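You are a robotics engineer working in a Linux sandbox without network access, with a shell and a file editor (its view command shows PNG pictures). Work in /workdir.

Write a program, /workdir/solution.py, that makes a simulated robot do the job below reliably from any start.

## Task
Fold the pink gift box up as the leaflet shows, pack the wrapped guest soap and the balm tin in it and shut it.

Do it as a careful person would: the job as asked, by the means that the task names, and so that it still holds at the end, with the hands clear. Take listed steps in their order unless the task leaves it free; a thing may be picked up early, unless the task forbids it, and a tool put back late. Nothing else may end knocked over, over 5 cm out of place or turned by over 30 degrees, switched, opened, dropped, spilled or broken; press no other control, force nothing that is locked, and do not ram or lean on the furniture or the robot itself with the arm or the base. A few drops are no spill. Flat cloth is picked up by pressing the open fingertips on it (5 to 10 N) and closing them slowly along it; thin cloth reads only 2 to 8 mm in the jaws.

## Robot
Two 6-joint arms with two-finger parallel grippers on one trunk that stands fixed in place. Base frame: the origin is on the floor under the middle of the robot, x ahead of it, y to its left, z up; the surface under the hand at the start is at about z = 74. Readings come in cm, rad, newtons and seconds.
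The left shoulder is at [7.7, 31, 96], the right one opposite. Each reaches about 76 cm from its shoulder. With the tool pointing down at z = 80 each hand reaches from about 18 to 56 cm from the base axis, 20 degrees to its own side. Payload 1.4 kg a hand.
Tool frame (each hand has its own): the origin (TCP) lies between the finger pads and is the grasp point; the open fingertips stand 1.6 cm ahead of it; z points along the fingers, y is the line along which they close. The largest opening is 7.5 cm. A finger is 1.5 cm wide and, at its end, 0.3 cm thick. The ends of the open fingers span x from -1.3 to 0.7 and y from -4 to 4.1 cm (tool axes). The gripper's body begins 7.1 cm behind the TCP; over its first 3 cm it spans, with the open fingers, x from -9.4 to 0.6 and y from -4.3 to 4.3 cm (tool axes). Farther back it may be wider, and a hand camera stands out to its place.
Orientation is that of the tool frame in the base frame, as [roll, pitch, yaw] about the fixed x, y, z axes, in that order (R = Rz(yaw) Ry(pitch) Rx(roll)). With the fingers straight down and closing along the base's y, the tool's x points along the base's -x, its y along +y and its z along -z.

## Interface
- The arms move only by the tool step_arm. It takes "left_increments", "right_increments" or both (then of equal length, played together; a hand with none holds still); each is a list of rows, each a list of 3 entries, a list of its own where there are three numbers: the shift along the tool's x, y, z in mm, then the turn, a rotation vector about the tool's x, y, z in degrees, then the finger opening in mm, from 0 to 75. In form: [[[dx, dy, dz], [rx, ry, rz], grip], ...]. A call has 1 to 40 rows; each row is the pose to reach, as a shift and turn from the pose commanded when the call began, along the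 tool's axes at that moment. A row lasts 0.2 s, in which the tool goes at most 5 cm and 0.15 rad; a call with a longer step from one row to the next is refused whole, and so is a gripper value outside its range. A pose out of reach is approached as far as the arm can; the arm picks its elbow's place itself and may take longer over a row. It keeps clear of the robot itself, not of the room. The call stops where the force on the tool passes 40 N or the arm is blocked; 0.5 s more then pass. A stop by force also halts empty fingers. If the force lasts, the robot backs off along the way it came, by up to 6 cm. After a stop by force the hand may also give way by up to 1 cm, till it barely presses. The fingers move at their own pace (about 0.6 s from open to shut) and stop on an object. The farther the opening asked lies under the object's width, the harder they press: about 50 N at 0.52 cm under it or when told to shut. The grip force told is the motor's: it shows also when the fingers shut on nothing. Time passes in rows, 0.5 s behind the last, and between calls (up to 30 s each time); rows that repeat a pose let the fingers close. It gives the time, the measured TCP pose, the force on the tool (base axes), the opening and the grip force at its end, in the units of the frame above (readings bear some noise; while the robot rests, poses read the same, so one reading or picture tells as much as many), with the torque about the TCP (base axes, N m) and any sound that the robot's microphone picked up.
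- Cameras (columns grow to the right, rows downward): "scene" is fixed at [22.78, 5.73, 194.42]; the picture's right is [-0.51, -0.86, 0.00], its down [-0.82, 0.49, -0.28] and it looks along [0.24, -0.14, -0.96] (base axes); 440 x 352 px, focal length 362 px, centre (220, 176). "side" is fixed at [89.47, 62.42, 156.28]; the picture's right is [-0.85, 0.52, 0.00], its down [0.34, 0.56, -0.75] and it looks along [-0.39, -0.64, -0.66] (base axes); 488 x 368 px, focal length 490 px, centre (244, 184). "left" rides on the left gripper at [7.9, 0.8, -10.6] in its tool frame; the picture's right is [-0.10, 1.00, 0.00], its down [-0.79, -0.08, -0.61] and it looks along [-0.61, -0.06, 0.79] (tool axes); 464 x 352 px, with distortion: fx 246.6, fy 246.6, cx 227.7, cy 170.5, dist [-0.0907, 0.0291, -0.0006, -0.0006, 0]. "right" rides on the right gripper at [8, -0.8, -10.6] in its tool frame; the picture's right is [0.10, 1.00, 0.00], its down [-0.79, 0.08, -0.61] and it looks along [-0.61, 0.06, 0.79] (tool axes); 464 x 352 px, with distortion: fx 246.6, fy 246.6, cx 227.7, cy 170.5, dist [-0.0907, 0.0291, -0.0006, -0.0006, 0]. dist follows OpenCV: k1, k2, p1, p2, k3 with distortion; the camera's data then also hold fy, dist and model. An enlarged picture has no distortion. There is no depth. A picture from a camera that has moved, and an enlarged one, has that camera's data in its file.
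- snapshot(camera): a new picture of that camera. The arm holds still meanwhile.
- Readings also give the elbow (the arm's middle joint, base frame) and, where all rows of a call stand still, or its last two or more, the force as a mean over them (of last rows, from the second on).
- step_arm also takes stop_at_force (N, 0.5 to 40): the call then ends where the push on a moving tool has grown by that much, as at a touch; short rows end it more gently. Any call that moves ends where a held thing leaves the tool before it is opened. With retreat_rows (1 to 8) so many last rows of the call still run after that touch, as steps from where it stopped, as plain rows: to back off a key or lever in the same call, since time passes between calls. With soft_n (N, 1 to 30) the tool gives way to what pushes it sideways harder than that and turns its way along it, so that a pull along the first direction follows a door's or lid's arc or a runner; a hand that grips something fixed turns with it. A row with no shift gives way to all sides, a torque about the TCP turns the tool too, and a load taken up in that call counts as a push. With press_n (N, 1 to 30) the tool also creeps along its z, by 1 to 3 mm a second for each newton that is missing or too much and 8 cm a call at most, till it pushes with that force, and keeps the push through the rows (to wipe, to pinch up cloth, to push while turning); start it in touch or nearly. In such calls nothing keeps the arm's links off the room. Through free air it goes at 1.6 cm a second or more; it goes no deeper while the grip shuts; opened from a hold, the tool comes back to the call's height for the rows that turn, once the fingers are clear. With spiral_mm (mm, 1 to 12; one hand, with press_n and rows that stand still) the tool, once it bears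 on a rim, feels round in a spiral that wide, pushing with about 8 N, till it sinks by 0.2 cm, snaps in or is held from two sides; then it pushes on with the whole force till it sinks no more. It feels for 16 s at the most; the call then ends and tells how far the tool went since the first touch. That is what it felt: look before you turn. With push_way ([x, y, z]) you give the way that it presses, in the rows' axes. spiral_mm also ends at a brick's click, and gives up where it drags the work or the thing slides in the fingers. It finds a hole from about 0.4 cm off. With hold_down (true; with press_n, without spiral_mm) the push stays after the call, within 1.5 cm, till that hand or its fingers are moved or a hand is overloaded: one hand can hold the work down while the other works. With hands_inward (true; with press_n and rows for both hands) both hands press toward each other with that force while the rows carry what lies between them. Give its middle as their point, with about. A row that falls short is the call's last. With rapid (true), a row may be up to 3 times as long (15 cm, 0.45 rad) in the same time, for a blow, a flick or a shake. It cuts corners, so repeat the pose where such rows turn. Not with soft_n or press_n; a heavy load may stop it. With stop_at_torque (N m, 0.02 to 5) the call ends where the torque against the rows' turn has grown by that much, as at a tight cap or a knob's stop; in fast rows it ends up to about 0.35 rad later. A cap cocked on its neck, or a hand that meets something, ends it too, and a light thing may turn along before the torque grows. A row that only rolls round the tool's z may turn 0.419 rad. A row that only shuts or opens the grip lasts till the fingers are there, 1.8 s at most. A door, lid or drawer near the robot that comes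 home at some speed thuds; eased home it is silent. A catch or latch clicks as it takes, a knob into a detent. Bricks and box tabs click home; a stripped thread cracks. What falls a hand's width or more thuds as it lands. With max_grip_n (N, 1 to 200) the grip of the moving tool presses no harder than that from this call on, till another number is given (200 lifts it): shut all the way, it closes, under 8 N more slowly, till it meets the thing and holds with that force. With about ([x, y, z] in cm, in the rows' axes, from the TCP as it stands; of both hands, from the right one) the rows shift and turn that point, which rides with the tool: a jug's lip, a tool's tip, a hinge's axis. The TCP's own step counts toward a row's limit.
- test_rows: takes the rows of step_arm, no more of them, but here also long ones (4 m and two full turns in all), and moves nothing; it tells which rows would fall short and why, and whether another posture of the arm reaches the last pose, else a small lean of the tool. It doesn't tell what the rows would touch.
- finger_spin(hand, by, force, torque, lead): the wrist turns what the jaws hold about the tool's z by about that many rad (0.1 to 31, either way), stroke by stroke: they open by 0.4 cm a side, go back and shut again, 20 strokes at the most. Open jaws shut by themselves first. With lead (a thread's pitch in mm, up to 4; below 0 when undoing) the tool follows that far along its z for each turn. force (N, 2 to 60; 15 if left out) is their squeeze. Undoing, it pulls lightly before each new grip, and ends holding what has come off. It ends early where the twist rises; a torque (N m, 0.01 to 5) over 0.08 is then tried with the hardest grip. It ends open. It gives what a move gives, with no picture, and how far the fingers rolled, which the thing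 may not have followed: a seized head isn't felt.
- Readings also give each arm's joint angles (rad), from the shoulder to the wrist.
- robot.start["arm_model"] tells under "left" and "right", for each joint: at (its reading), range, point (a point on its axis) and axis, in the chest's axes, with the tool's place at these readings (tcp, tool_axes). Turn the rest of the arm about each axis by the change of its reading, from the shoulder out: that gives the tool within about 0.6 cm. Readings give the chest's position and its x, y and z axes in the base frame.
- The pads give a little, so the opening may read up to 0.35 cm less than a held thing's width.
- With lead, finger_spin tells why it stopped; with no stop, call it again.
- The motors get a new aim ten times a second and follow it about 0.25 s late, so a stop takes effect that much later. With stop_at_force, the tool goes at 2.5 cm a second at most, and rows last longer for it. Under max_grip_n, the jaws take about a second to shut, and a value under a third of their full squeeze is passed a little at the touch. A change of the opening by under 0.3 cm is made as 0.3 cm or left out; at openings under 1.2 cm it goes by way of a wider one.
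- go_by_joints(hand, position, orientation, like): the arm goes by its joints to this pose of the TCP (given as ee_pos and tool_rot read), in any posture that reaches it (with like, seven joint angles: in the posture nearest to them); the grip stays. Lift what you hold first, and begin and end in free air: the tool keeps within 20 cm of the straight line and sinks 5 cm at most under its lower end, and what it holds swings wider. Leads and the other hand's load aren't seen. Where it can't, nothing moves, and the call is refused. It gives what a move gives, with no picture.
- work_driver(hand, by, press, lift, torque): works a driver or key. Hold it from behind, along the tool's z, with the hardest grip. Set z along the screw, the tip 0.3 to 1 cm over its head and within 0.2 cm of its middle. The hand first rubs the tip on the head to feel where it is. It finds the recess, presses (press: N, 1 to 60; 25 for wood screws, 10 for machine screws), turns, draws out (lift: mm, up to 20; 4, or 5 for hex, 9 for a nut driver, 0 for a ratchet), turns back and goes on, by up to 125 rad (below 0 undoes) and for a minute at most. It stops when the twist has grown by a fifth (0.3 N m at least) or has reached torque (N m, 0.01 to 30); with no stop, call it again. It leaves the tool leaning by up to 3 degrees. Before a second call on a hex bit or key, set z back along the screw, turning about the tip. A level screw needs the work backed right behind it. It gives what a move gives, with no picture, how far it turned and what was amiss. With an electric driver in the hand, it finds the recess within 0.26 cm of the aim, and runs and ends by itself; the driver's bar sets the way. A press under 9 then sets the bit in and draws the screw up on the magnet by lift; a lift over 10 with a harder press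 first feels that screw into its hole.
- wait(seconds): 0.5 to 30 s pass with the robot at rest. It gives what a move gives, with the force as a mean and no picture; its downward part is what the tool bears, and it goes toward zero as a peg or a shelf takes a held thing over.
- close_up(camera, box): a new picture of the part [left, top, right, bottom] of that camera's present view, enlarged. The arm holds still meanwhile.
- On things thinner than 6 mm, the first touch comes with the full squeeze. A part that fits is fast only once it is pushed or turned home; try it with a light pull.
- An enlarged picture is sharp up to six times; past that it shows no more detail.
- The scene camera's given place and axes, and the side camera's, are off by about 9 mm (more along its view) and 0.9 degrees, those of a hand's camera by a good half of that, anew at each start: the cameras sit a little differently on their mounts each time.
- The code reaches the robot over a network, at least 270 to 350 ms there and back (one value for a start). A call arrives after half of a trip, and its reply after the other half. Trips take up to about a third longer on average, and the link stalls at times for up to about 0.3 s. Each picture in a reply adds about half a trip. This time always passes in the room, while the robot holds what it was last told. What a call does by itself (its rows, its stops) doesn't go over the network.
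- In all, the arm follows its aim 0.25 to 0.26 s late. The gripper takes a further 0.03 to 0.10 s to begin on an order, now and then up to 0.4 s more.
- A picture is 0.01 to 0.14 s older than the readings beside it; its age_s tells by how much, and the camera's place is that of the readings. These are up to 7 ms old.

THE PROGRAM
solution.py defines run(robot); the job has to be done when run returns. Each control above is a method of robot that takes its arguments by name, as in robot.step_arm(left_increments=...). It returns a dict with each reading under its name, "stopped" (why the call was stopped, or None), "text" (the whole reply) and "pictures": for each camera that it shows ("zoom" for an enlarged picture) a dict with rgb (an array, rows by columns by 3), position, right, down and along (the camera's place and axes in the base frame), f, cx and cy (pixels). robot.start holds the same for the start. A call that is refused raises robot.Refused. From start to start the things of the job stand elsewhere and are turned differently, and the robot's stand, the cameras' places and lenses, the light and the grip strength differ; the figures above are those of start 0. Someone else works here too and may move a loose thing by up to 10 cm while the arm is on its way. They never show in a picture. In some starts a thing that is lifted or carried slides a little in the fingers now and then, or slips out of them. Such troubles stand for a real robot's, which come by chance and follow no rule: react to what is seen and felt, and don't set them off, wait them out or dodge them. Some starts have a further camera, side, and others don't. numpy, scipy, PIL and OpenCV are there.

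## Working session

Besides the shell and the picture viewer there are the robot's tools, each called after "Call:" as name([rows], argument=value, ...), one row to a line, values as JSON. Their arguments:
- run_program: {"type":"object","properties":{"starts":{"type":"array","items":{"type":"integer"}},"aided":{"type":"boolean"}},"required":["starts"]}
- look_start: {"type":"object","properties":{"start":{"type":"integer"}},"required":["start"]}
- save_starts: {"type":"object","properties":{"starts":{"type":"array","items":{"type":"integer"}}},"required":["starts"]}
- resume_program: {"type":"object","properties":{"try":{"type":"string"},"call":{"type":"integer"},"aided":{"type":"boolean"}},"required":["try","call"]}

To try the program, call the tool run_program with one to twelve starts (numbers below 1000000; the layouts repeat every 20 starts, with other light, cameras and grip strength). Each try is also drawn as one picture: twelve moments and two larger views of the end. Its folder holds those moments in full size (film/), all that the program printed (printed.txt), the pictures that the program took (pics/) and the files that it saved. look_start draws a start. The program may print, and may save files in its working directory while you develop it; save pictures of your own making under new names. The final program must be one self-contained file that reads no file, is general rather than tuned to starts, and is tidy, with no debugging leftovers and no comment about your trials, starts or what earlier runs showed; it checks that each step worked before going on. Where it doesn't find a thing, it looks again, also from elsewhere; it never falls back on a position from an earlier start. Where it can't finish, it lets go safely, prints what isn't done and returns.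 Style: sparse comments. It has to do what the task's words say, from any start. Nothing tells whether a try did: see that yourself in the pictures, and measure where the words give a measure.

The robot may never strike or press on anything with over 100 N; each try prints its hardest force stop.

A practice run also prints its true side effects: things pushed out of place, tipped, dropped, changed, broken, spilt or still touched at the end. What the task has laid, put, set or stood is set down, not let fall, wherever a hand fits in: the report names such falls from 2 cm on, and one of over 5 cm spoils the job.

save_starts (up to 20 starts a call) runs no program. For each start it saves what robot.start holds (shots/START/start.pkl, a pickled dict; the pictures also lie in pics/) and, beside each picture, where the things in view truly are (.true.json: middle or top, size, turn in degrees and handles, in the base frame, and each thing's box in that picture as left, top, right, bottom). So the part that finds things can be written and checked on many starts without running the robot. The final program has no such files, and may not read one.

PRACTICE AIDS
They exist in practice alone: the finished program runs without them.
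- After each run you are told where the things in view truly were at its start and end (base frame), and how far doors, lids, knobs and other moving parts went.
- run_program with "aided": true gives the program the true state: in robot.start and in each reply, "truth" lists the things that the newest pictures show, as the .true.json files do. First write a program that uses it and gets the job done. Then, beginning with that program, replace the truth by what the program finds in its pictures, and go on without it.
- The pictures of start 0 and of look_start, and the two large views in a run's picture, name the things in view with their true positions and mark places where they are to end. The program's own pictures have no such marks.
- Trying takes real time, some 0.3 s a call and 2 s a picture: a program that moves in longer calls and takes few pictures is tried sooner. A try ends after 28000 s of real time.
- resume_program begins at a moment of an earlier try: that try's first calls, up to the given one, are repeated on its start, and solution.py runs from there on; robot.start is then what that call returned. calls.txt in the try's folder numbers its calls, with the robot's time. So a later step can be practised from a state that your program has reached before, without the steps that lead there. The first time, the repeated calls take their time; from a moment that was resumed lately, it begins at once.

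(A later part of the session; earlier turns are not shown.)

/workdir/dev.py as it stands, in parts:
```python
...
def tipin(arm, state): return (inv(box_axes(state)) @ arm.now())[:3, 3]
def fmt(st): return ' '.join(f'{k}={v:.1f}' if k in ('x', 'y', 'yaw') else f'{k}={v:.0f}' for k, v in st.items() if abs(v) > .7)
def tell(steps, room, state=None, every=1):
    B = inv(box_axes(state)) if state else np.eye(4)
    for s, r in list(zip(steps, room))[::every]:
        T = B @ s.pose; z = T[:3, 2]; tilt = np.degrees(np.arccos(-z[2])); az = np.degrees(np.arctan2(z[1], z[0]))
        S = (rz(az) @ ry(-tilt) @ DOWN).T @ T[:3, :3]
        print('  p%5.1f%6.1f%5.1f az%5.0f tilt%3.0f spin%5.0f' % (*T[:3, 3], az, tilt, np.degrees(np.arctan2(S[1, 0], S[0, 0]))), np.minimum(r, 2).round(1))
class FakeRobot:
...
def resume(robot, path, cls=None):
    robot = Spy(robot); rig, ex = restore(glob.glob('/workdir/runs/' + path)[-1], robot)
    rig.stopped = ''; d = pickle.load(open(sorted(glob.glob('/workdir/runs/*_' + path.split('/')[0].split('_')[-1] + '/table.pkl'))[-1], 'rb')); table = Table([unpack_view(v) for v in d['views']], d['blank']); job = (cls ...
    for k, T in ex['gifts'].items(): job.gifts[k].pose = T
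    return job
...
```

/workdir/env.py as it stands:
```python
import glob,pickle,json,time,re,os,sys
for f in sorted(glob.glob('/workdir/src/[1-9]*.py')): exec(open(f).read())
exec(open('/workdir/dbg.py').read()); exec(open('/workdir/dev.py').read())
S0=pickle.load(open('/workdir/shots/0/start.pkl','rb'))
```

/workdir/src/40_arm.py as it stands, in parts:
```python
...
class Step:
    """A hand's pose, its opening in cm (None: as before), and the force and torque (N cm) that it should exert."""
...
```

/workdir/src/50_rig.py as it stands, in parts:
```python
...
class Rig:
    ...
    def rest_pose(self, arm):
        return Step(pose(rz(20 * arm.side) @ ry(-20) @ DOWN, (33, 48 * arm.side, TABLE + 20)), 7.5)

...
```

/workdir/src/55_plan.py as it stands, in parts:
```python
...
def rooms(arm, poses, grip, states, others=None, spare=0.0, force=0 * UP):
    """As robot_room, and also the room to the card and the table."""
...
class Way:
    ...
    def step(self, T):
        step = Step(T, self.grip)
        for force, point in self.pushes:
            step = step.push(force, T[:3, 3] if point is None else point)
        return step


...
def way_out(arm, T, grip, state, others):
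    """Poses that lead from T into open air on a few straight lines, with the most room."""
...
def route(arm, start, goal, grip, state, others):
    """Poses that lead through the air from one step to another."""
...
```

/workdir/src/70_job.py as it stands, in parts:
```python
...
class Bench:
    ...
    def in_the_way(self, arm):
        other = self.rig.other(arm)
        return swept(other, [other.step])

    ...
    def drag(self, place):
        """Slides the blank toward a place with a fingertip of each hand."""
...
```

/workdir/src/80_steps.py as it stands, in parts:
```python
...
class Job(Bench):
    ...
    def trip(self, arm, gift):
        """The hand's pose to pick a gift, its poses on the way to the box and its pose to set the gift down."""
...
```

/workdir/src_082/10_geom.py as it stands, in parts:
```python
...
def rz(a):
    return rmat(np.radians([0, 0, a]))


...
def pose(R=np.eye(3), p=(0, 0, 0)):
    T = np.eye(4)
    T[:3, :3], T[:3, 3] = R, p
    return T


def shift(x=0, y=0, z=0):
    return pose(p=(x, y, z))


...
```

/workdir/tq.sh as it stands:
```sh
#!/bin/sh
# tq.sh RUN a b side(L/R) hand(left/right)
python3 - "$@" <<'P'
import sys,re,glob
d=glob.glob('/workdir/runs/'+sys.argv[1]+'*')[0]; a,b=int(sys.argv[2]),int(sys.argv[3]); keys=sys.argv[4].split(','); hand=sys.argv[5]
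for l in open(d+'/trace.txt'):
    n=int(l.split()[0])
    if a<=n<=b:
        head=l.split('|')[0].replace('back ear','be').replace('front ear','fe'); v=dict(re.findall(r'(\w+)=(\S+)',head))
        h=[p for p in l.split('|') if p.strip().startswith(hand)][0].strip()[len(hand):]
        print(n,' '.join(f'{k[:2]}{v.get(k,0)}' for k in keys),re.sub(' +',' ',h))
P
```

View /workdir/v/a.png

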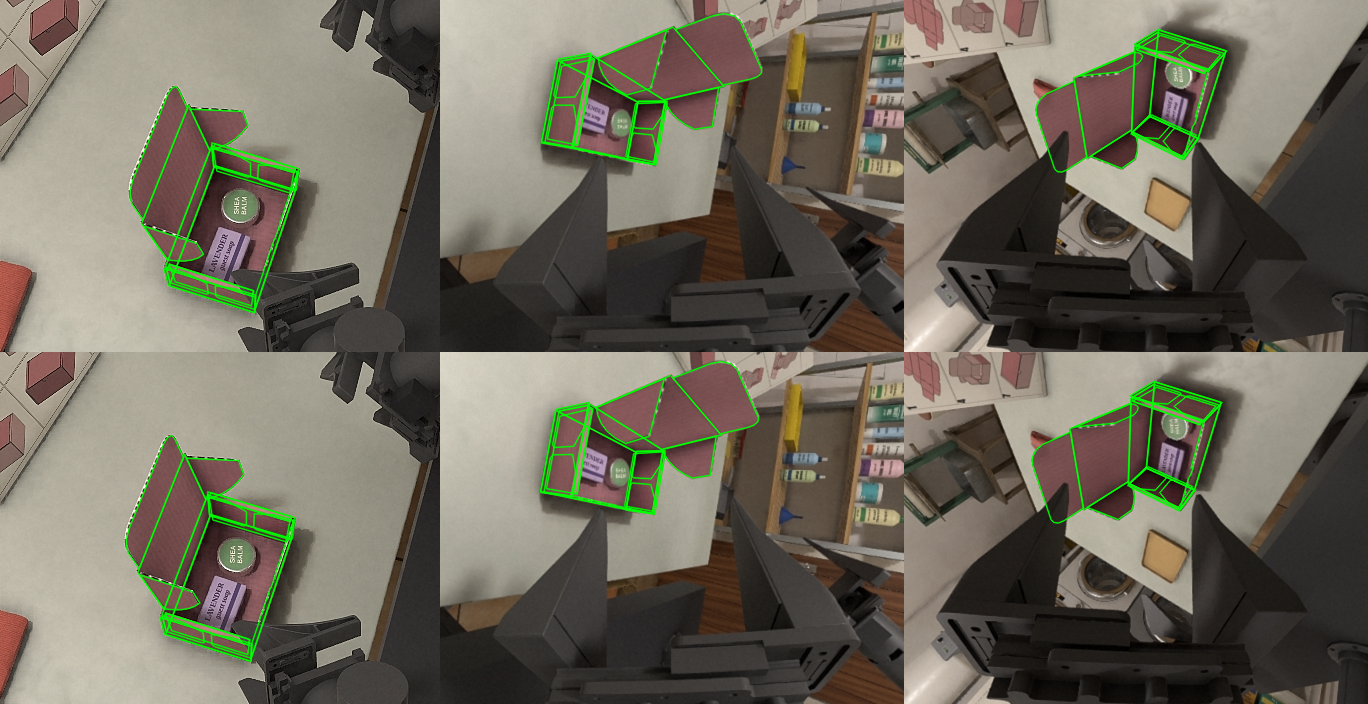

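```bash
cd /workdir && cat src/55_plan.py && cat mock.py && ./lg.py '086:4' 'tuck_in|pack soap' 900 full
```

```text
# ---------------------------------------------------------------- choosing hand poses
# Each kind of room is scored so that 1 is ample and 0 is none.

UP = np.array([0, 0, 1.0])
TURNS = np.array([rz(azimuth) @ ry(-tilt) @ rz(spin - azimuth) @ DOWN
                  for tilt, n in ((0, 1), (12, 6), (24, 12), (36, 16), (48, 20), (60, 24), (72, 24))
                  for azimuth in np.arange(n) * 360 / n for spin in range(0, 360, 18)])


def any_turn(point):
    poses = np.tile(shift(*point), (len(TURNS), 1, 1))
    poses[:, :3, :3] = TURNS
    return poses


def card_gap(points, state):
    columns = np.ascontiguousarray(points.reshape(-1, 3).T, np.float32)
    square = np.full(columns.shape[1], np.inf, np.float32)
    for T, (normals, limits) in zip(inv(panel_frames(state)), BOUNDS):
        planes = np.float32(np.r_[T[2:3], normals @ T[:2] - limits[:, None] * T[3]])
        beyond = planes[:, :3] @ columns + planes[:, 3:]
        square = np.minimum(square, beyond[0] ** 2 + beyond[1:].max(0).clip(0) ** 2)
    return np.sqrt(square).reshape(points.shape[:-1]) - CARD / 2


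def block_gap(points, block):
    middle, half = block.mean(0), np.ptp(block, axis=0) / 2
    return np.sqrt(sum((abs(points[..., i] - middle[i]) - half[i]).clip(0) ** 2 for i in range(3)))


def robot_room(arm, poses, grip, others):
    """The room that each pose leaves to the joints' limits, to the robot's trunk and to other things."""
    centres, radii = arm.balls(poses, grip)
    mirrored = np.concatenate([centres[:, :-4, :1], abs(centres[:, :-4, 1:2]), centres[:, :-4, 2:]], -1)
    trunk = np.min([block_gap(mirrored, block) for block in (BEAM, SHOULDER, MAST)], 0) - radii[:-4]
    things = np.full(len(poses), 2.0)
    if others is not None:
        sizes = np.ceil(others[:, 3] / 0.5) * 0.5
        distance = np.min([cKDTree(others[sizes == size, :3]).query(centres, distance_upper_bound=size + 10)[0] - size
                           for size in np.unique(sizes)], 0)
        things = np.minimum(((distance - radii).min(1) - 0.5) / 2.5, 2)
    things = np.minimum(things, (arm.table.gap(centres) - radii).min(1) / 2)
    return np.array([arm.joints(poses)[1] / 0.25, (trunk.min(1) - 0.5) / 3, things])


def rooms(arm, poses, grip, states, others=None, spare=0.0, force=0 * UP):
    """As robot_room, and also the room to the card and the table."""
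    room = robot_room(arm, arm.told(poses, force, 0 * UP), grip, others)
    if norm(force) > 1:
        room = np.minimum(room, robot_room(arm, poses, grip, others))
        room[0] = np.minimum(room[0], (0.36 - arm.give(arm.joints(poses)[0], force, 0 * UP)[1]) / 0.1)
    centres, radii = arm.balls(poses, grip)
    hand = hand_balls(grip)
    behind = np.r_[-hand[:, 2], [20] * (len(radii) - len(hand))]
    gap = np.min([centres[..., 2] - TABLE] + [card_gap(centres, state) for state in states], 0) - radii
    card = (gap + 0.3 * (spare == 0)) / (np.clip(0.15 * behind, 0.2, 1.5) + spare)
    return np.r_[room, [card[:, (behind > 1.2) | (spare > 0)].min(1)]]


def strain(room):
    return np.exp(-3 * np.clip(room, -3, 1.3)).sum(0)


class Way:
    """A stage of a motion: the poses that would do, the box's states meanwhile, the opening and the pushes."""

    def __init__(self, poses, states, grip=0.0, pushes=(), turn=28.0, extra=0.0):
        self.poses, self.states, self.grip, self.pushes, self.turn = np.array(poses), states, grip, pushes, turn
        self.force = sum((force for force, _ in pushes), 0 * UP)
        self.extra = extra + 0.01 * norm(np.cross(self.poses[:, :3, 2], self.force), axis=1)

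    def step(self, T):
        step = Step(T, self.grip)
        for force, point in self.pushes:
            step = step.push(force, T[:3, 3] if point is None else point)
        return step


def choose(arm, ways, others=None, count=None):
    """The steps through the ways that leave the most room, and those rooms; the others stay for so many ways."""
    stages = []
    for way in ways:
        room = arm.joints(way.poses)[1]
        keep = (room > 0.03) | (len(room) < 100) | (room == room.max())
        poses, spare = way.poses[keep], 0.6 * (not stages and len(ways) > 1)
        others = None if len(stages) == count else others
        room = rooms(arm, poses, way.grip, way.states, others, spare, way.force)
        total, link = strain(room) + way.extra[keep], None
        if stages:
            before, _, so_far, _ = stages[-1]
            trace = before[:, :3, :3].reshape(-1, 9) @ poses[:, :3, :3].reshape(-1, 9).T
            angle = np.degrees(np.arccos(np.clip((trace - 1) / 2, -1, 1)))
            sums = so_far[:, None] + 0.003 * angle + 0.1 * np.maximum(angle - way.turn, 0) ** 2
            total, link = total + sums.min(0), sums.argmin(0)
        stages.append((poses, room, total, link))
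    i, steps, report = np.argmin(total), [], []
    for way, (poses, room, _, link) in zip(ways[::-1], stages[::-1]):
        steps.insert(0, way.step(poses[i]))
        report.insert(0, room[:, i])
        i = None if link is None else link[i]
    return steps, np.array(report)


def varied(way, T):
    """The way with a pose turned a little about the fingertips in many ways."""
    poses = np.tile(T, (250, 1, 1))
    poses[1:, :3, :3] = rmat(np.random.default_rng(0).normal(0, 0.11, (249, 3))) @ T[:3, :3]
    return Way(poses, way.states, way.grip, way.pushes)


def swept(arm, steps):
    """The balls of an arm at all these steps, thinned out."""
    balls = []
    for step in steps:
        centres, radii = arm.balls(np.array([step.pose, arm.told(step.pose, step.force, step.torque)]), step.grip)
        balls += [np.c_[c, radii] for c in centres]
    balls = np.concatenate(balls)
    return balls[np.unique(np.round(balls / (1.5, 1.5, 1.5, 0.7)), axis=0, return_index=True)[1]]


def crossings(paths, grip, state):
    """Whether the fingers pass through the card anywhere along each of these rows of poses."""
    balls = hand_balls(grip)
    points, crossed = spread(paths, balls[balls[:, 2] > -6, :3]), np.zeros(len(paths), bool)
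    for T, (normals, limits) in zip(panel_frames(state), BOUNDS):
        local = (points - T[:3, 3]) @ T[:3, :3]
        a, b = local[:, :-1], local[:, 1:]
        at = np.nonzero(a[..., 2] * b[..., 2] < 0)
        met = a[at] + (b[at] - a[at]) * (a[at][:, 2] / (a[at][:, 2] - b[at][:, 2]))[:, None]
        crossed[at[0][(met[:, :2] @ normals.T - limits).max(1) < 0.4]] = True
    return crossed


def way_out(arm, T, grip, state, others):
    """Poses that lead from T into open air on a few straight lines, with the most room."""
    best = [(0.0, [T])]
    for length in 2, 3, 5:
        if rooms(arm, best[0][1][-1][None], grip, [state], others, 4.0)[2:].min() > 0.9:
            break
        paths = []
        for _, (*_, end) in best:
            moves = np.r_[BALL[BALL[:, 2] >= 0], [-end[:3, 2]], 0.6 * BALL[BALL[:, 2] >= 0] - end[:3, 2]]
            moves *= length / norm(moves, axis=1)[:, None]
            shares = np.linspace(0, 1, 4)
            for turn in np.r_[[0 * UP], 0.05 * length * np.array([np.cross(UP, end[:3, 2])])]:
                paths += [[pose(R @ end[:3, :3], end[:3, 3] + t * move) for t, R in zip(shares, rmat(np.outer(shares, turn)))]
                          for move in moves]
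        paths = np.array(paths)
        room = rooms(arm, paths[:, 1:].reshape(-1, 4, 4), grip, [state], others, length / 3)
        cost = (strain(room) + 3 * (room[0] < 0.15) + 30 * np.clip(0.2 - room[3], 0, 0.5)).reshape(-1, 3) @ (1, 1, 2)
        cost += 20 * crossings(paths, grip, state) - 0.01 * (paths[:, -1, :3, 3] - T[:3, 3]) @ (UP - T[:3, 2])
        cost += np.repeat([cost for cost, _ in best], len(paths) // len(best))
        best = [(cost[i], best[i * len(best) // len(paths)][1] + [paths[i, -1]]) for i in np.argsort(cost)[:5]]
    return best[0][1]


def route(arm, start, goal, grip, state, others):
    """Poses that lead through the air from one step to another."""
    leave, arrive = (way_out(arm, step.pose, step.grip, state, others) for step in (start, goal))
    qa, qb = arm.joints(leave[-1])[0], arm.joints(arrive[-1])[0]
    t = np.linspace(0, 1, 17)[1:-1, None]
    random, bends, best = np.random.default_rng(0), np.zeros((1, 2, 6)), None
    for scatter in (0.5, 0.4, 0.25, 0.15, 0.1):
        qs = qa + t * (qb - qa) + bends[:, :1] * np.sin(np.pi * t) + bends[:, 1:] * np.sin(2 * np.pi * t)
        poses = arm.chain(np.clip(qs, arm.range[:, 0] + 0.15, arm.range[:, 1] - 0.15).reshape(-1, 6))[0] @ TIP
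        room = rooms(arm, poses, grip, [state], others, 1.5)
        room, poses = room.reshape(4, len(bends), -1), poses.reshape(len(bends), -1, 4, 4)
        room[0] *= 3
        room[3, crossings(poses, grip, state), 0] = -0.5
        i = np.argmin(strain(room).sum(1) + 0.2 * (bends ** 2).sum((1, 2)))
        best, least = poses[i], room[1:, i].min()
        if least > 0.75:
            break
        bends = bends[i] + scatter * random.normal(size=(40, 2, 6)) * (np.arange(40) > 0)[:, None, None] * [[1], [0.4]]
    if least < 0.2:
        raise Trouble('no free way was found for the %s arm' % arm.name)
    return leave, list(best), arrive[::-1]


def watch_step(arm, points, state, others, scene_eye, heading, slope=42):
    """A step from which the hand's camera sees the points, and that leaves the scene camera's view of them free."""
    centre = (points.min(0) + points.max(0)) / 2
    ideal = 15 + 1.25 * norm(points - centre, axis=1).max()
    eye = inv(TIP) @ arm.mount
    sight = eye[:3, :3] @ (0, -sin(14), cos(14))
    miss = np.degrees(np.arccos(np.clip(TURNS @ sight @ (rz(heading) @ ry(slope))[:, 0], -1, 1)))
    near, distances = np.argsort(miss)[:500], ideal * np.array([0.8, 1, 1.2])
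    poses = np.concatenate([any_turn(centre)[near] @ shift(*-(eye[:3, 3] + d * sight)) for d in distances])
    cost = np.tile((miss[near] / 35) ** 2, 3) + np.repeat([0.2, 0, 0.15], len(near))
    keep = np.argsort(cost + 10 * np.maximum(0, 0.2 - arm.joints(poses)[1]))[:300]
    poses, cost = poses[keep], cost[keep]
    centres, radii = arm.balls(poses, 7.5)
    rays = points[::1 + len(points) // 24] - scene_eye
    rays /= norm(rays, axis=1)[:, None]
    aside = np.sum((centres - scene_eye) ** 2, -1)[..., None] - ((centres - scene_eye) @ rays.T) ** 2
    hidden = (aside < (radii[:, None] + 1.5) ** 2).any(1).mean(1)
    return Step(poses[np.argmin(cost + 3 * hidden + 4 * strain(rooms(arm, poses, 7.5, [state], others, 4.0)))], 7.5)


# kinematic dry run: python mock.py RUN/ck_x.pkl [ex]   (catches Python errors only)
exec(open('/workdir/env.py').read())
os.makedirs('/tmp/mock',exist_ok=True); os.chdir('/tmp/mock'); os.system('rm -rf /tmp/mock/*')
class Mock:
    Refused=Exception
    def __init__(s): s.start=S0; s.t=0
    def reply(s,**k):
        r=dict(clock=s.t,text='',stopped=None,pictures={**S0['pictures'],'zoom':S0['pictures']['scene']})
        for a in job.rig.arms:
            T=a.order(Step(a.step.pose)); q=a.joints(T@TIP)[0]; T=a.chain(q)[0]; g=a.step.grip
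            if g==0 and 'pack' in (job.tag or ''): g=job.gifts[job.tag[5:]].size[1]
            r.update({a.name+'_joint angles':np.insert(q,2,0),a.name+'_ee_pos':T[:3,3],a.name+'_tool_rot':Rotation.from_matrix(T[:3,:3]).as_euler('xyz'),a.name+'_width':g,a.name+'_wrist_force':[0,0,0]})
        if 'lock' in (job.tag or ''): r['text']='click click'
        return r
    def step_arm(s,**k): s.t+=1; r=s.reply(); r['pictures']={}; return r
    snapshot=close_up=wait=reply
class Dry(Dev):
    def true_state(s): return dict(s.state)
    def ck(s): ck_key(s.rig)
    def track(s,views,free): return dict(s.state),True
    def overhead(s,m): return None
    def spot(s,gift,views,centre,reach,cell=.25):
        if gift.pose is None: gift.pose=pose(rz(20),(36,12+6*gift.round,74.6))
        return True
job=resume(Mock(),sys.argv[1],Dry)
finish(job); print(open('log.txt').read()[-int(sys.argv[2]) if len(sys.argv)>2 else -1500:])
== 086_start4
pack soap spot [0.3 0.2] spot [0.1 -0.1] [699]>> stopped in row 9 (left hand): the held thing left the tool !! back off  => [n711]
pack soap spot [0.2 0.2] spot [0 -1.3] spot [0 -1.2] [730]>> stopped in row 6 (left hand): the held thing left the tool !! back off  => [n742]
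pack soap spot [0.2 0.1] spot [0 0.2] [758]>> stopped in row 5 (left hand): the held thing left the tool !! back off  => [n769]
pack soap spot [0.3 -0] spot [0.3 -0.9] spot [0.2 -0.2]  => [n801]
tuck_in tuck room [2 1.2 2 1.9] [0.8 5.2 0.9 1.6] 46/52 54/68 55/85 54/104 51/120 52/125 62/122 68/113 72/103 76/100 77/100 78/98 79/98 78/99 lag1.6 err947 x+0.4  => lid=78 tuck=99 [n947]
```

```bash
cd /workdir && for r in 693,701 724,732 752,760 782,792; do sed -n "$(grep -n "^${r%,*} " runs/086_start4/trace.txt | cut -d: -f1),$(grep -n "^${r#*,} " runs/086_start4/trace.txt | cut -d: -f1)p" runs/086_start4/trace.txt | awk -F'|' '{split($1,a," "); print a[1],a[2],substr(a[3],1,4),$2,$4}'; echo; done; sed -n 696,700p runs/086_start4/calls.txt | cut -c1-250
```

```text
693 1511 step  soap [43.8 26.1 75.4] -95   left w7.18 g0 [44.  26.4 80.1] 
694 1513 step  soap [43.8 26.1 75.4] -95   left w7.18 g0 [43.9 26.3 76.6] 
695 1517 step  soap [43.6 26.2 75.4] -96   left w4.54 g28 [43.8 26.2 76.4] 
696 1518 step  soap [43.6 26.2 75.4] -96   left w4.54 g28 [43.8 26.2 76.4] 
697 1520 step  soap [43.4 26.1 78.4] -96   left w4.52 g28 [43.6 26.3 79.5] 
698 1520 clos  soap [43.4 26.1 78.4] -96   left w0.00 g0 [0] 
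699 1524 step  soap [38.9 15.8 76.3] -94   left w1.66 g0 [37.  11.2 79.7] 
700 1525 step  soap [38.9 15.8 76.3] -94   left w0.00 g44 [37.1 11.3 79.7] 
701 1527 step  soap [38.9 15.8 76.3] -94   left w0.00 g44 [37.  11.3 79.7] 

724 1570 step  soap [38.9 15.8 76.3] -94   left w7.20 g0 [38.8 15.1 80. ] 
725 1572 step  soap [38.9 15.8 76.3] -94   left w7.20 g0 [38.9 15.1 76.7] 
726 1575 step  soap [38.6 15.9 76.3] -92   left w4.54 g28 [38.8 15.1 76.5] 
727 1576 step  soap [38.6 15.9 76.3] -92   left w4.54 g28 [38.8 15.1 76.5] 
728 1578 step  soap [38.3 16.  79.3] -92   left w4.54 g28 [38.5 15.4 79.5] 
729 1578 clos  soap [38.3 16.  79.3] -92   left w0.00 g0 [0] 
730 1582 step  soap [37.2 11.1 76. ] -89   left w0.00 g0 [35.   6.6 79.9] 
731 1583 step  soap [37.2 11.1 76. ] -89   left w0.00 g0 [35.   6.7 79.9] 
732 1585 step  soap [37.2 11.1 76. ] -89   left w0.00 g0 [35.   6.7 79.9] 

752 1624 step  soap [37.2 11.1 76. ] -89   left w7.19 g0 [37.3 11.7 80.1] 
753 1626 step  soap [37.2 11.1 76. ] -89   left w7.19 g0 [37.1 11.6 76.7] 
754 1629 step  soap [37. 11. 76.] -86   left w4.50 g28 [37.1 11.6 76.6] 
755 1630 step  soap [37. 11. 76.] -86   left w4.50 g28 [37.1 11.6 76.6] 
756 1632 step  soap [36.7 11.3 77.4] -84   left w4.40 g28 [36.8 11.9 79.6] 
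757 1632 clos  soap [36.7 11.3 77.4] -84   left w0.00 g0 [0] 
758 1635 step  soap [35.2  9.6 75.7] -84   left w1.87 g0 [35.1  6.6 80.1] 
759 1636 step  soap [35.2  9.6 75.7] -84   left w0.00 g42 [35.1  6.7 80.1] 
760 1638 step  soap [35.2  9.6 75.7] -84   left w0.00 g42 [35.2  6.7 80.1] 

782 1680 step  soap [35.3  9.6 75.7] -84   left w4.78 g26 [35.4  9.2 76.4] 
783 1682 step  soap [34.8  9.8 78.7] -84   left w4.78 g26 [35.   9.5 79.4] 
784 1682 clos  soap [34.8  9.8 78.7] -84   left w0.00 g0 [0] 
785 1687 step  soap [ 36.8 -12.4  84.2] -88   left w4.78 g27 [ 37.  -12.5  85.4] 
786 1687 clos  soap [ 36.8 -12.4  84.2] -88   left w0.00 g0 [0] 
787 1691 step  soap [ 36.8 -12.3  76. ] -88   left w4.78 g26 [ 36.9 -12.6  77.1] 
788 1693 step  soap [ 36.9 -12.3  75.3] -89   left w5.27 g0 [ 36.9 -12.6  77. ] 
789 1694 step  soap [ 36.9 -12.3  75.3] -89   left w5.27 g0 [ 36.9 -12.6  77. ] 
790 1697 step  soap [ 36.9 -12.3  75.3] -88   left w5.27 g0 [ 37.  -12.4  85. ] 
791 1697 clos  soap [ 36.9 -12.3  75.3] -88   left w0.00 g0 [0] 
792 1704 step  soap [ 36.9 -12.3  75.3] -88   left w7.46 g0 [30.2 -0.5 93.7] 

696 1518.2 s step_arm
697 1520.2 s step_arm
698 1520.6 s close_up
699 1524.1 s step_arm
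700 1525.1 s step_arm
```

View /workdir/runs/086_start4/film.png

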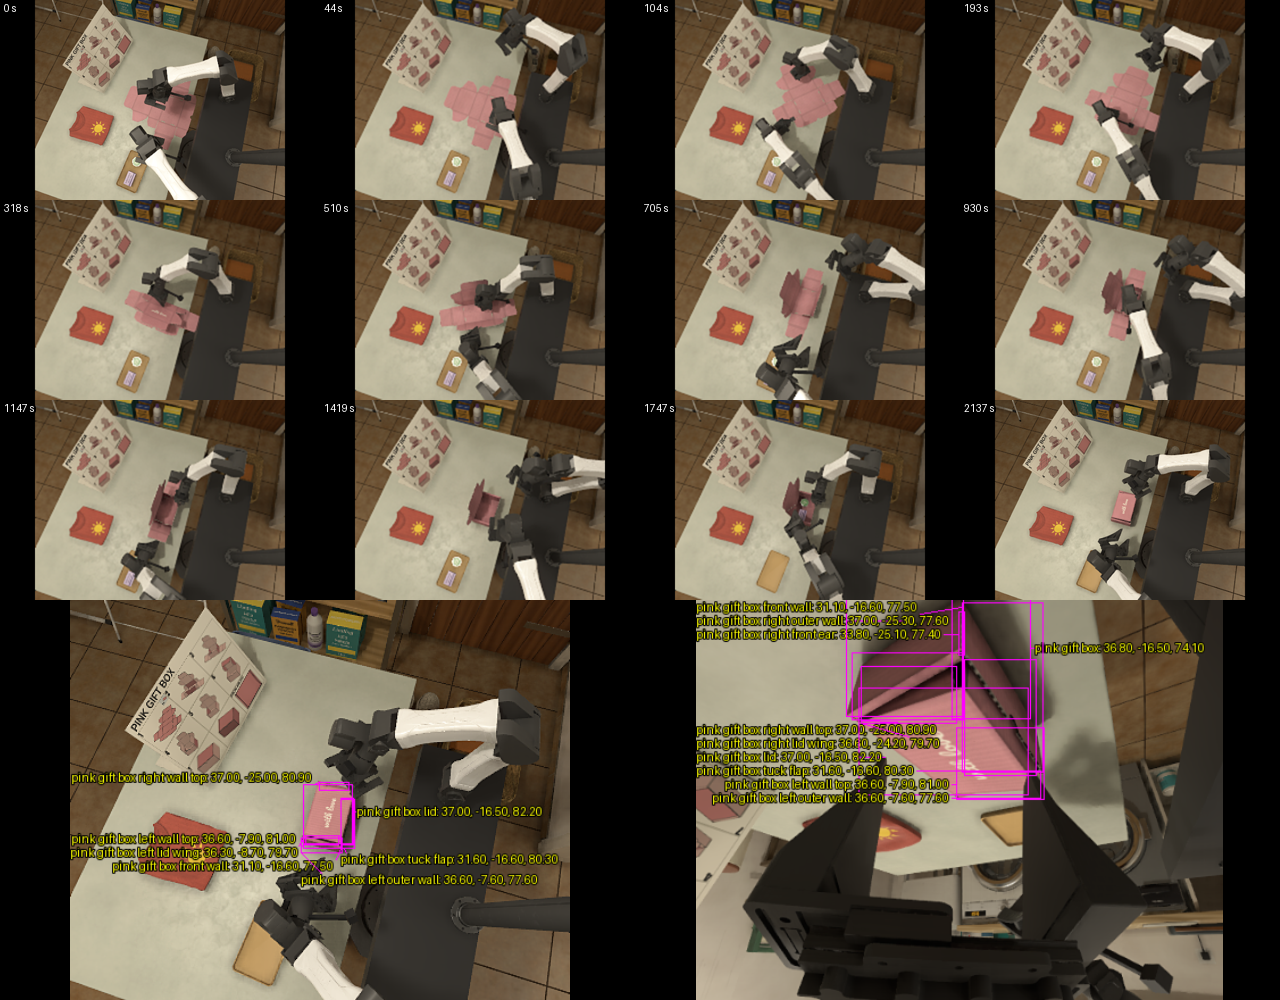

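```bash
cd /workdir && export OMP_NUM_THREADS=1 OPENBLAS_NUM_THREADS=1 && sed -n 1,50p src/20_box.py && ls runs/086_start4/obs* && ls runs/086_start4/pics | tail -8 && python - <<'EOF'
import cv2,glob,numpy as np
fs=sorted(glob.glob('/workdir/runs/086_start4/pics/*.png'))[-3:]
ims=[cv2.imread(f) for f in fs]
print([i.shape for i in ims])
ims=[cv2.resize(i,(int(i.shape[1]*480/i.shape[0]),480),interpolation=cv2.INTER_CUBIC) for i in ims]
cv2.imwrite('/workdir/v/a.png',np.hstack(ims))
EOF
```

```text
# ---------------------------------------------------------------- the box
# Box axes: u toward the lid, v to the left, z up. A state holds the floor's
# x, y and yaw and, under each panel's name, the fold of its crease in degrees.

CARD = 0.3
SIDES = {1: 'L', -1: 'R'}
PLACE = ('x', 'y', 'yaw')


def make_panels():
    """Each panel's parent, a point on its crease, the crease's axis and its outline in the flat blank."""
    def flip(points, su, sv):
        return [(su * u, sv * v) for u, v in points]

    ear = [(5.95, 8.5), (5.95, 13.25), (6.4, 13.65), (10.7, 13.65), (12.15, 11.1), (12.25, 8.5)]
    wing = [(12.6, 7.7), (12.85, 8.8), (13.5, 10.1), (14.5, 11.4), (15.8, 12.55), (17.3, 13.55),
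            (20.5, 13.55), (22.5, 7.7)]
    outer = [(-5.78, 8.82), (5.78, 8.82), (5.78, 15.63), (-5.78, 15.63)]
    top = [(-5.35, 15.63), (5.35, 15.63), (5.35, 16.32), (-5.35, 16.32)]
    inner = [(-5.35, 16.32), (5.35, 16.32), (5.1, 23.0), (-5.1, 23.0)]
    corner = [(27.4 + 2 * sin(a), 5.3 + 2 * cos(a)) for a in (0, 30, 60, 90)]
    notch = [(-12.45 + 1.05 * sin(a), 1.05 * cos(a)) for a in (0, 45, 90, 135, 180)]
    panels = {
        'floor': (None, (0, 0), (1, 0), [(-5.65, -8.82), (5.65, -8.82), (5.65, 8.82), (-5.65, 8.82)]),
        'front': ('floor', (-5.65, 0), (0, 1), [(-5.65, -8.5), (-5.65, 8.5), (-12.45, 8.5), *notch, (-12.45, -8.5)]),
        'back': ('floor', (5.65, 0), (0, -1), [(5.65, -8.5), (5.65, 8.5), (12.45, 8.5), (12.45, -8.5)]),
        'lid': ('back', (12.45, 0), (0, -1), [(12.45, -7.75), (12.45, 7.75), (23.3, 7.75), (23.3, -7.75)]),
        'tuck': ('lid', (23.3, 0), (0, -1), [(23.3, -7.3), (23.3, 7.3), *corner, *flip(corner, 1, -1)[::-1]])}
    for k, side in SIDES.items():
        panels['front ear' + side] = ('front', (0, 8.5 * k), (k, 0), flip(ear, -1, k))
        panels['back ear' + side] = ('back', (0, 8.5 * k), (k, 0), flip(ear, 1, k))
        panels['wing' + side] = ('lid', (0, 7.7 * k), (k, 0), flip(wing, 1, k))
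        panels['outer' + side] = ('floor', (0, 8.82 * k), (k, 0), flip(outer, 1, k))
        panels['top' + side] = ('outer' + side, (0, 15.63 * k), (k, 0), flip(top, 1, k))
        panels['inner' + side] = ('top' + side, (0, 16.32 * k), (k, 0), flip(inner, 1, k))
    return panels


PANELS = make_panels()
NAMES = list(PANELS)
OUTLINES = [np.c_[p[3], np.zeros(len(p[3]))] for p in PANELS.values()]


def hinge(pivot, axis):
    """The generator of turns about a line."""
    K = np.zeros((4, 4))
    K[:3, :3], K[:3, 3] = np.cross(np.eye(3), axis), np.cross(pivot, axis)
    return K


runs/086_start4/obs_0947.pkl
runs/086_start4/obs_0996.pkl
runs/086_start4/obs_1013.pkl
977_left.json
977_left.png
978_right.json
978_right.png
982_zoom.json
982_zoom.png
984_zoom.json
984_zoom.png
[(352, 464, 3), (352, 440, 3), (352, 440, 3)]
```

View /workdir/v/a.png

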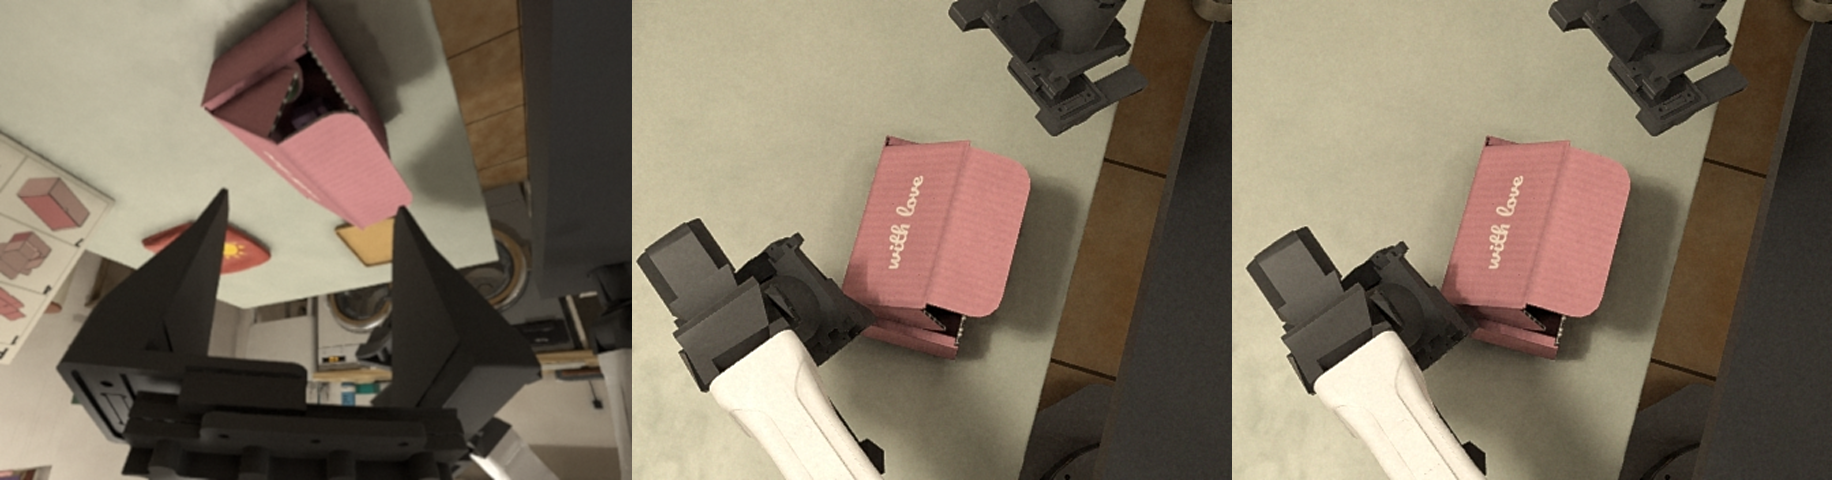

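```bash
cd /workdir && cat > lastp.py <<'EOF'
#!/usr/bin/env python
# lastp.py RUN_start [n=3] [skip=0] [height]
import cv2,glob,sys,os,numpy as np
a=sys.argv; n=int(a[2]) if len(a)>2 else 3; k=int(a[3]) if len(a)>3 else 0; H=int(a[4]) if len(a)>4 else 400
fs=sorted(glob.glob(f'/workdir/runs/{a[1]}/pics/*.png'),key=lambda f:int(os.path.basename(f).split('_')[0]))
fs=fs[len(fs)-n-k:len(fs)-k]; print([os.path.basename(f) for f in fs])
ims=[cv2.imread(f) for f in fs]
cv2.imwrite('/workdir/v/a.png',np.hstack([cv2.resize(i,(int(i.shape[1]*H/i.shape[0]),H),interpolation=cv2.INTER_CUBIC) for i in ims]))
EOF
chmod +x lastp.py; ./lastp.py 086_start4 3 0 450; ./tq.sh 086_start4 925 945 x,y,yaw,back,lid,tuck,wingL,wingR right | cut -c1-150; grep -E "^(88[0-9]|9[0-4][0-9]) " runs/086_start4/trace.txt | awk -F'|' '{split($1,a," "); print a[1],$2,$3}' | uniq -f1 | head
```

```text
['1074_zoom.png', '1075_left.png', '1076_right.png']
925 x36.8 y-16.5 ya1.3 ba90 li46 tu52 wi89 wi88  w5.98 g0 [ 32.8 -14. 92.5]
926 x36.8 y-16.5 ya1.3 ba90 li46 tu52 wi89 wi88  w5.98 g0 [ 33. -14.1 90.9]
927 x36.8 y-16.5 ya1.3 ba90 li54 tu68 wi89 wi88  w5.98 g0 [ 32.8 -14.1 88.2]
928 x36.8 y-16.5 ya1.4 ba89 li55 tu85 wi89 wi88  w5.98 g1 [ 33.6 -14.1 87.2]
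929 x36.8 y-16.5 ya1.4 ba88 li54 tu104 wi89 wi88  w5.98 g1 [ 34.8 -14. 87. ]
930 x36.8 y-16.5 ya1.4 ba88 li51 tu120 wi89 wi88  w5.50 g1 [ 35.8 -13.9 87. ]
931 x36.8 y-16.5 ya1.4 ba88 li52 tu125 wi89 wi88  w4.33 g1 [ 35.4 -13.9 86.4]
932 x36.8 y-16.5 ya1.4 ba88 li62 tu122 wi89 wi88  w4.66 g0 [ 35. -13.9 84.8]
933 x36.8 y-16.5 ya1.4 ba89 li68 tu113 wi89 wi89  w4.96 g0 [ 34.3 -14. 83.5]
934 x36.8 y-16.5 ya1.4 ba91 li72 tu103 wi89 wi89  w7.06 g0 [ 31.4 -14.3 83. ]
935 x36.8 y-16.5 ya1.4 ba91 li76 tu100 wi89 wi89  w7.07 g2 [ 30.8 -14.5 82.2]
936 x36.8 y-16.5 ya1.4 ba90 li77 tu100 wi89 wi89  w7.09 g2 [ 31.4 -14.5 81.8]
937 x36.8 y-16.5 ya1.4 ba89 li78 tu98 wi89 wi89  w7.10 g3 [ 31.5 -14.5 81.7]
938 x36.8 y-16.5 ya1.4 ba88 li79 tu98 wi89 wi89  w7.06 g1 [ 32. -14.3 81.8]
939 x36.8 y-16.5 ya1.4 ba89 li78 tu99 wi89 wi89  w7.06 g0 [ 31.5 -14.5 82.8]
940 x36.8 y-16.5 ya1.4 ba90 li78 tu99 wi89 wi89  w7.06 g0 [ 31.5 -14.5 82.8]
941 x36.8 y-16.5 ya1.4 ba90 li78 tu99 wi89 wi89  w0.00 g0 [0]
942 x36.8 y-16.5 ya1.3 ba90 li78 tu99 wi89 wi89  w7.06 g0 [ 31.5 -14.4 82.8]
943 x36.8 y-16.5 ya1.3 ba90 li78 tu99 wi89 wi89  w7.06 g0 [ 31.5 -14.4 82.8]
944 x36.8 y-16.5 ya1.3 ba90 li78 tu99 wi89 wi89  w7.50 g0 [ 30. -27. 95.7]
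945 x36.8 y-16.5 ya1.3 ba90 li78 tu99 wi89 wi89  w0.00 g0 [0]
880  soap [ 37.2 -12.3  75.3] -89    tin [ 37.9 -20.4  75.2] -133 
930  soap [ 37.3 -12.3  75.3] -89    tin [ 37.9 -20.4  75.2] -133 
937  soap [ 37.4 -12.3  75.3] -89    tin [ 37.9 -20.4  75.2] -133 
```

View /workdir/v/a.png

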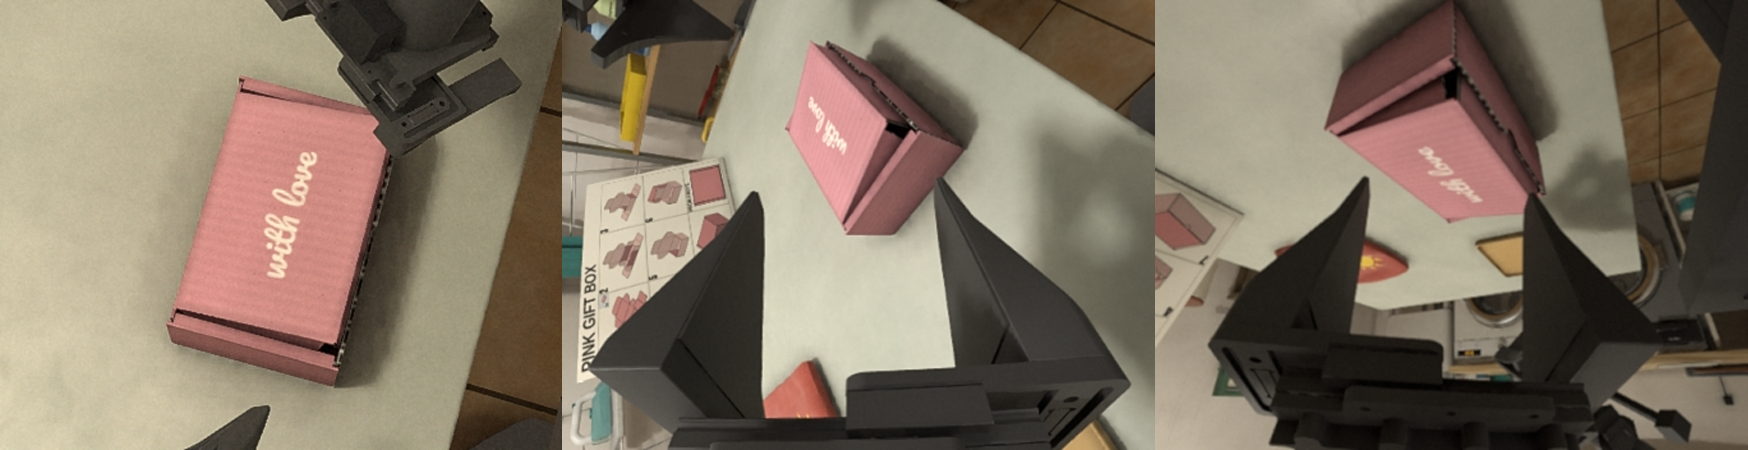

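```bash
cd /workdir && export OMP_NUM_THREADS=1 OPENBLAS_NUM_THREADS=1 && cat > t52.py <<'EOF'
from env import *
job=resume(FakeRobot(S0),'086_start12/ck_0157.pkl')
os.chdir('/tmp')
print(fmt(job.state))
class Stop(Exception): pass
def go(arm,goal):
    print(arm.name,'from',arm.step.pose[:3,3],'to',goal.pose[:3,3], 'z',goal.pose[:3,2], rooms(arm,goal.pose[None],goal.grip,[job.state],job.in_the_way(arm)).T)
    try: leave,across,arrive=route(arm,arm.step,goal,0,job.state,job.in_the_way(arm))
    except Trouble as t:
        print(t); w=way_out(arm,goal.pose,0,job.state,job.in_the_way(arm)); print([T[:3,3] for T in w]); print(rooms(arm,np.array(w),0,[job.state],job.in_the_way(arm),1.5).T); raise Stop
    arm.step=goal
job.go=go; job.confirm=lambda:0; job.must=lambda *a,**k:0
_c=choose
def choose(*a):
    r=_c(*a); print(a[0].name,tipin(type('A',(),{'now':lambda s:r[0][0].pose})(),job.state),r[1].min(0)); return r
try: Job.drag(job,np.array([39,-10,-62.]))
except Stop: pass
EOF
python t52.py; cat > t53.py <<'EOF'
from env import *
for ck,gs in (('086_start4/ck_0649.pkl',{'tin':(43,16.8,0),'soap':(43.8,26.1,-95)}),('086_start5/ck_0670.pkl',{'tin':(34.7,16.5,0),'soap':(35.4,25.9,-94)})):
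    job=resume(FakeRobot(S0),ck); print(fmt(job.state)[-60:], job.state['lid'])
    job.right.step=job.rig.rest_pose(job.right)
    for n,g in job.gifts.items():
        g.pose=pose(rz(gs[n][2]),(*gs[n][:2],74.4))
        pick,path,place=job.trip(job.left,g)
        P=np.array([place,shift(z=4)@place,shift(z=9)@place])
        tell([Step(T) for T in P],rooms(job.left,P,g.size[1]+.8,[job.state]).T,job.state)
        print('   path',rooms(job.left,path,g.size[1],[job.state])[3].round(1))
EOF
python t53.py
```

```text
back=90 lid=-8 tuck=-2 back earL=-25 back earR=-25 wingR=1 x=33.5 y=-7.2 yaw=-89.1
left from [ 22.28  14.11 106.99] to [44.4   1.99 76.3 ] z [ 0.  0. -1.] [[1.85 4.64 2.   3.66]]
right from [ 23.67 -24.78 105.58] to [22.4   1.64 76.3 ] z [-0.1   0.18 -0.98] [[3.88 0.8  0.94 1.57]]
 wingR=1 outerR=90 topR=90 innerR=90 x=36.1 y=-15.8 yaw=-1.5 -6.7226059466295665
  p  0.3  -3.7  1.2 az  -49 tilt 30 spin  -10 [1.6 2.  2.  0.6]
  p  0.3  -3.7  5.2 az  -49 tilt 30 spin  -10 [1.4 2.  2.  0.9]
  p  0.3  -3.7 10.2 az  -49 tilt 30 spin  -10 [1.  2.  2.  1.4]
   path [6.5 6.5 6.5 6.5 6.  5.5 5.4 4.3 4.3 2.6 1.7 1.5 1.3]
  p  0.3   3.2  1.1 az  -75 tilt 19 spin   16 [1.8 2.  2.  0.7]
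  p  0.3   3.2  5.1 az  -75 tilt 19 spin   16 [1.6 2.  2.  1.2]
  p  0.3   3.2 10.1 az  -75 tilt 19 spin   16 [1.1 2.  2.  2. ]
   path [8.2 8.2 8.2 8.2 6.3 4.7 3.9 3.8 4.  3.2 2.9 2.6 2.3]
 wingR=1 outerR=90 topR=90 innerR=90 x=36.7 y=-15.7 yaw=-1.6 -5.287109428135755
  p  0.3  -3.7  1.2 az  -29 tilt 30 spin  -10 [1.2 1.5 2.  1. ]
  p  0.3  -3.7  5.2 az  -29 tilt 30 spin  -10 [1.  1.5 2.  1.3]
  p  0.3  -3.7 10.2 az  -29 tilt 30 spin  -10 [0.6 1.6 2.  1.7]
   path [6.5 6.5 6.5 6.5 6.5 5.8 4.9 4.6 4.2 3.  2.  1.8 1.6]
  p  0.3   3.2  0.9 az   -0 tilt 24 spin   -0 [1.5 1.5 2.  0.7]
  p  0.3   3.2  4.9 az   -0 tilt 24 spin   -0 [1.3 1.5 2.  1.2]
  p  0.3   3.2  9.9 az   -0 tilt 24 spin   -0 [0.8 1.7 2.  1.5]
   path [7.3 7.3 7.3 6.4 5.9 5.6 3.5 3.2 3.5 2.4 1.9 1.7 1.5]
```

```bash
cd /workdir && export OMP_NUM_THREADS=1 OPENBLAS_NUM_THREADS=1 && ./tq.sh 086_start4 660 676 x,y,yaw,back,lid left | cut -c1-100; ./tq.sh 086_start12 157 171 x,y,yaw,back,lid left | cut -c1-100;  ./tq.sh 086_start12 157 171 x right | cut -c1-100; python - <<'EOF'
import re
s=open('/workdir/t52.py').read()
s=s.replace("leave,across,arrive=route(arm,arm.step,goal,0,job.state,job.in_the_way(arm))","leave,across,arrive=route(arm,arm.step,goal,0,job.state,job.in_the_way(arm)+(0,0,0,.5)); print('  across',rooms(arm,np.array(across),0,[job.state],job.in_the_way(arm)+(0,0,0,.5),1.5).min(1), [T[:3,3] for T in arrive])")
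open('/workdir/t52.py','w').write(s)
EOF
python t52.py
```

```text
660 x35.4 y-16.2 ya-2.3 ba90 li-8  w7.20 g0 [42.3 16.8 76.6]
661 x35.4 y-16.2 ya-2.3 ba90 li-8  w4.90 g28 [42.4 16.9 76.6]
662 x35.4 y-16.2 ya-2.3 ba90 li-8  w4.90 g28 [42.4 16.9 76.6]
663 x35.4 y-16.2 ya-2.3 ba90 li-8  w4.90 g28 [41.9 17. 79.2]
664 x35.4 y-16.2 ya-2.3 ba90 li-8  w0.00 g0 [0]
665 x35.5 y-16.1 ya-2.7 ba90 li-9  w4.90 g29 [ 35.6 -18.9 85.7]
666 x35.5 y-16.1 ya-2.7 ba90 li-9  w0.00 g0 [0]
667 x35.7 y-16.3 ya-2.5 ba89 li-12  w4.88 g29 [ 36.4 -19.7 77.8]
668 x35.7 y-16.3 ya-1.6 ba88 li-15  w5.78 g0 [ 36.4 -19.7 77.8]
669 x35.7 y-16.3 ya-1.6 ba88 li-15  w5.78 g0 [ 36.4 -19.7 77.8]
670 x36.5 y-16.5 ya2.0 ba89 li-10  w5.78 g0 [ 36. -19.1 85.3]
671 x36.5 y-16.5 ya2.0 ba89 li-10  w0.00 g0 [0]
672 x36.5 y-16.5 ya2.0 ba89 li-10  w7.48 g0 [30.6 -4.8 92.2]
673 x36.5 y-16.5 ya2.0 ba89 li-10  w7.48 g0 [30.7 -4.7 92.6]
674 x36.5 y-16.5 ya2.0 ba89 li-10  w0.00 g0 [0]
675 x36.5 y-16.5 ya2.0 ba89 li-10  w0.00 g0 [0]
676 x36.5 y-16.5 ya2.0 ba89 li-10  w0.00 g0 [0]
157 x33.5 y-7.2 ya-88.8 ba90 li-7  w0.00 g0 [0]
158 x33.5 y-7.2 ya-88.9 ba90 li-7  w0.00 g40 [44.1 1.7 80.2]
159 x33.5 y-7.2 ya-88.9 ba90 li-7  w0.00 g41 [44.3 1.7 78.4]
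160 x33.5 y-7.2 ya-88.9 ba90 li-7  w0.00 g40 [44.2 1.8 78.1]
161 x33.5 y-7.2 ya-88.9 ba90 li-7  w0.00 g41 [44.2 1.8 78.1]
162 x33.5 y-7.2 ya-88.9 ba90 li-7  w0.00 g41 [43.9 2.1 79. ]
163 x33.5 y-7.2 ya-88.9 ba90 li-7  w0.00 g41 [43.9 2.1 79. ]
164 x33.5 y-7.2 ya-88.9 ba90 li-7  w0.00 g41 [43.9 2.1 79.1]
165 x33.5 y-7.2 ya-88.9 ba90 li-7  w0.00 g0 [0]
166 x33.5 y-7.2 ya-88.9 ba90 li-7  w0.00 g40 [43.9 2.1 79.1]
167 x33.5 y-7.2 ya-88.8 ba90 li-7  w7.48 g0 [ 21.3 19.1 109.8]
168 x33.5 y-7.2 ya-88.8 ba90 li-7  w7.48 g0 [ 21. 19.5 109.4]
169 x33.5 y-7.2 ya-88.8 ba90 li-7  w0.00 g0 [0]
170 x33.5 y-7.2 ya-88.8 ba90 li-7  w0.00 g0 [0]
171 x33.5 y-7.2 ya-88.8 ba90 li-7  w0.00 g0 [0]
157 x33.5  w0.00 g0 [0]
158 x33.5  w7.51 g0 [ 22.5 -25.4 107. ]
159 x33.5  w7.51 g0 [ 22.5 -25.4 107. ]
160 x33.5  w7.51 g0 [ 22.5 -25.4 107. ]
161 x33.5  w7.51 g0 [ 22.5 -25.4 107. ]
162 x33.5  w7.51 g0 [ 22.5 -25.4 107. ]
163 x33.5  w7.51 g0 [ 22.5 -25.4 107. ]
164 x33.5  w7.51 g0 [ 22.5 -25.4 107. ]
165 x33.5  w0.00 g0 [0]
166 x33.5  w7.51 g0 [ 21.2 -18.2 105. ]
167 x33.5  w7.51 g0 [ 21.2 -18.2 105. ]
168 x33.5  w7.51 g0 [ 21.2 -18.2 105. ]
169 x33.5  w0.00 g0 [0]
170 x33.5  w0.00 g0 [0]
171 x33.5  w0.00 g0 [0]
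back=90 lid=-8 tuck=-2 back earL=-25 back earR=-25 wingR=1 x=33.5 y=-7.2 yaw=-89.1
left from [ 22.28  14.11 106.99] to [44.4   1.99 76.3 ] z [ 0.  0. -1.] [[1.85 4.64 2.   3.66]]
  across [1.47 2.08 2.   2.91] [array([44.4 ,  1.99, 78.3 ]), array([44.4 ,  1.99, 76.3 ])]
right from [ 23.67 -24.78 105.58] to [22.4   1.64 76.3 ] z [-0.1   0.18 -0.98] [[3.88 0.8  0.94 1.57]]
no free way was found for the right arm
[array([22.4 ,  1.64, 76.3 ]), array([22.4 ,  3.64, 76.3 ]), array([22.4 ,  0.64, 76.3 ]), array([22.4 ,  5.64, 76.3 ])]
[[3.88 0.8  0.94 0.68]
 [3.74 0.79 0.66 1.11]
 [3.86 0.74 1.07 0.47]
 [3.48 0.73 0.49 1.14]]
```

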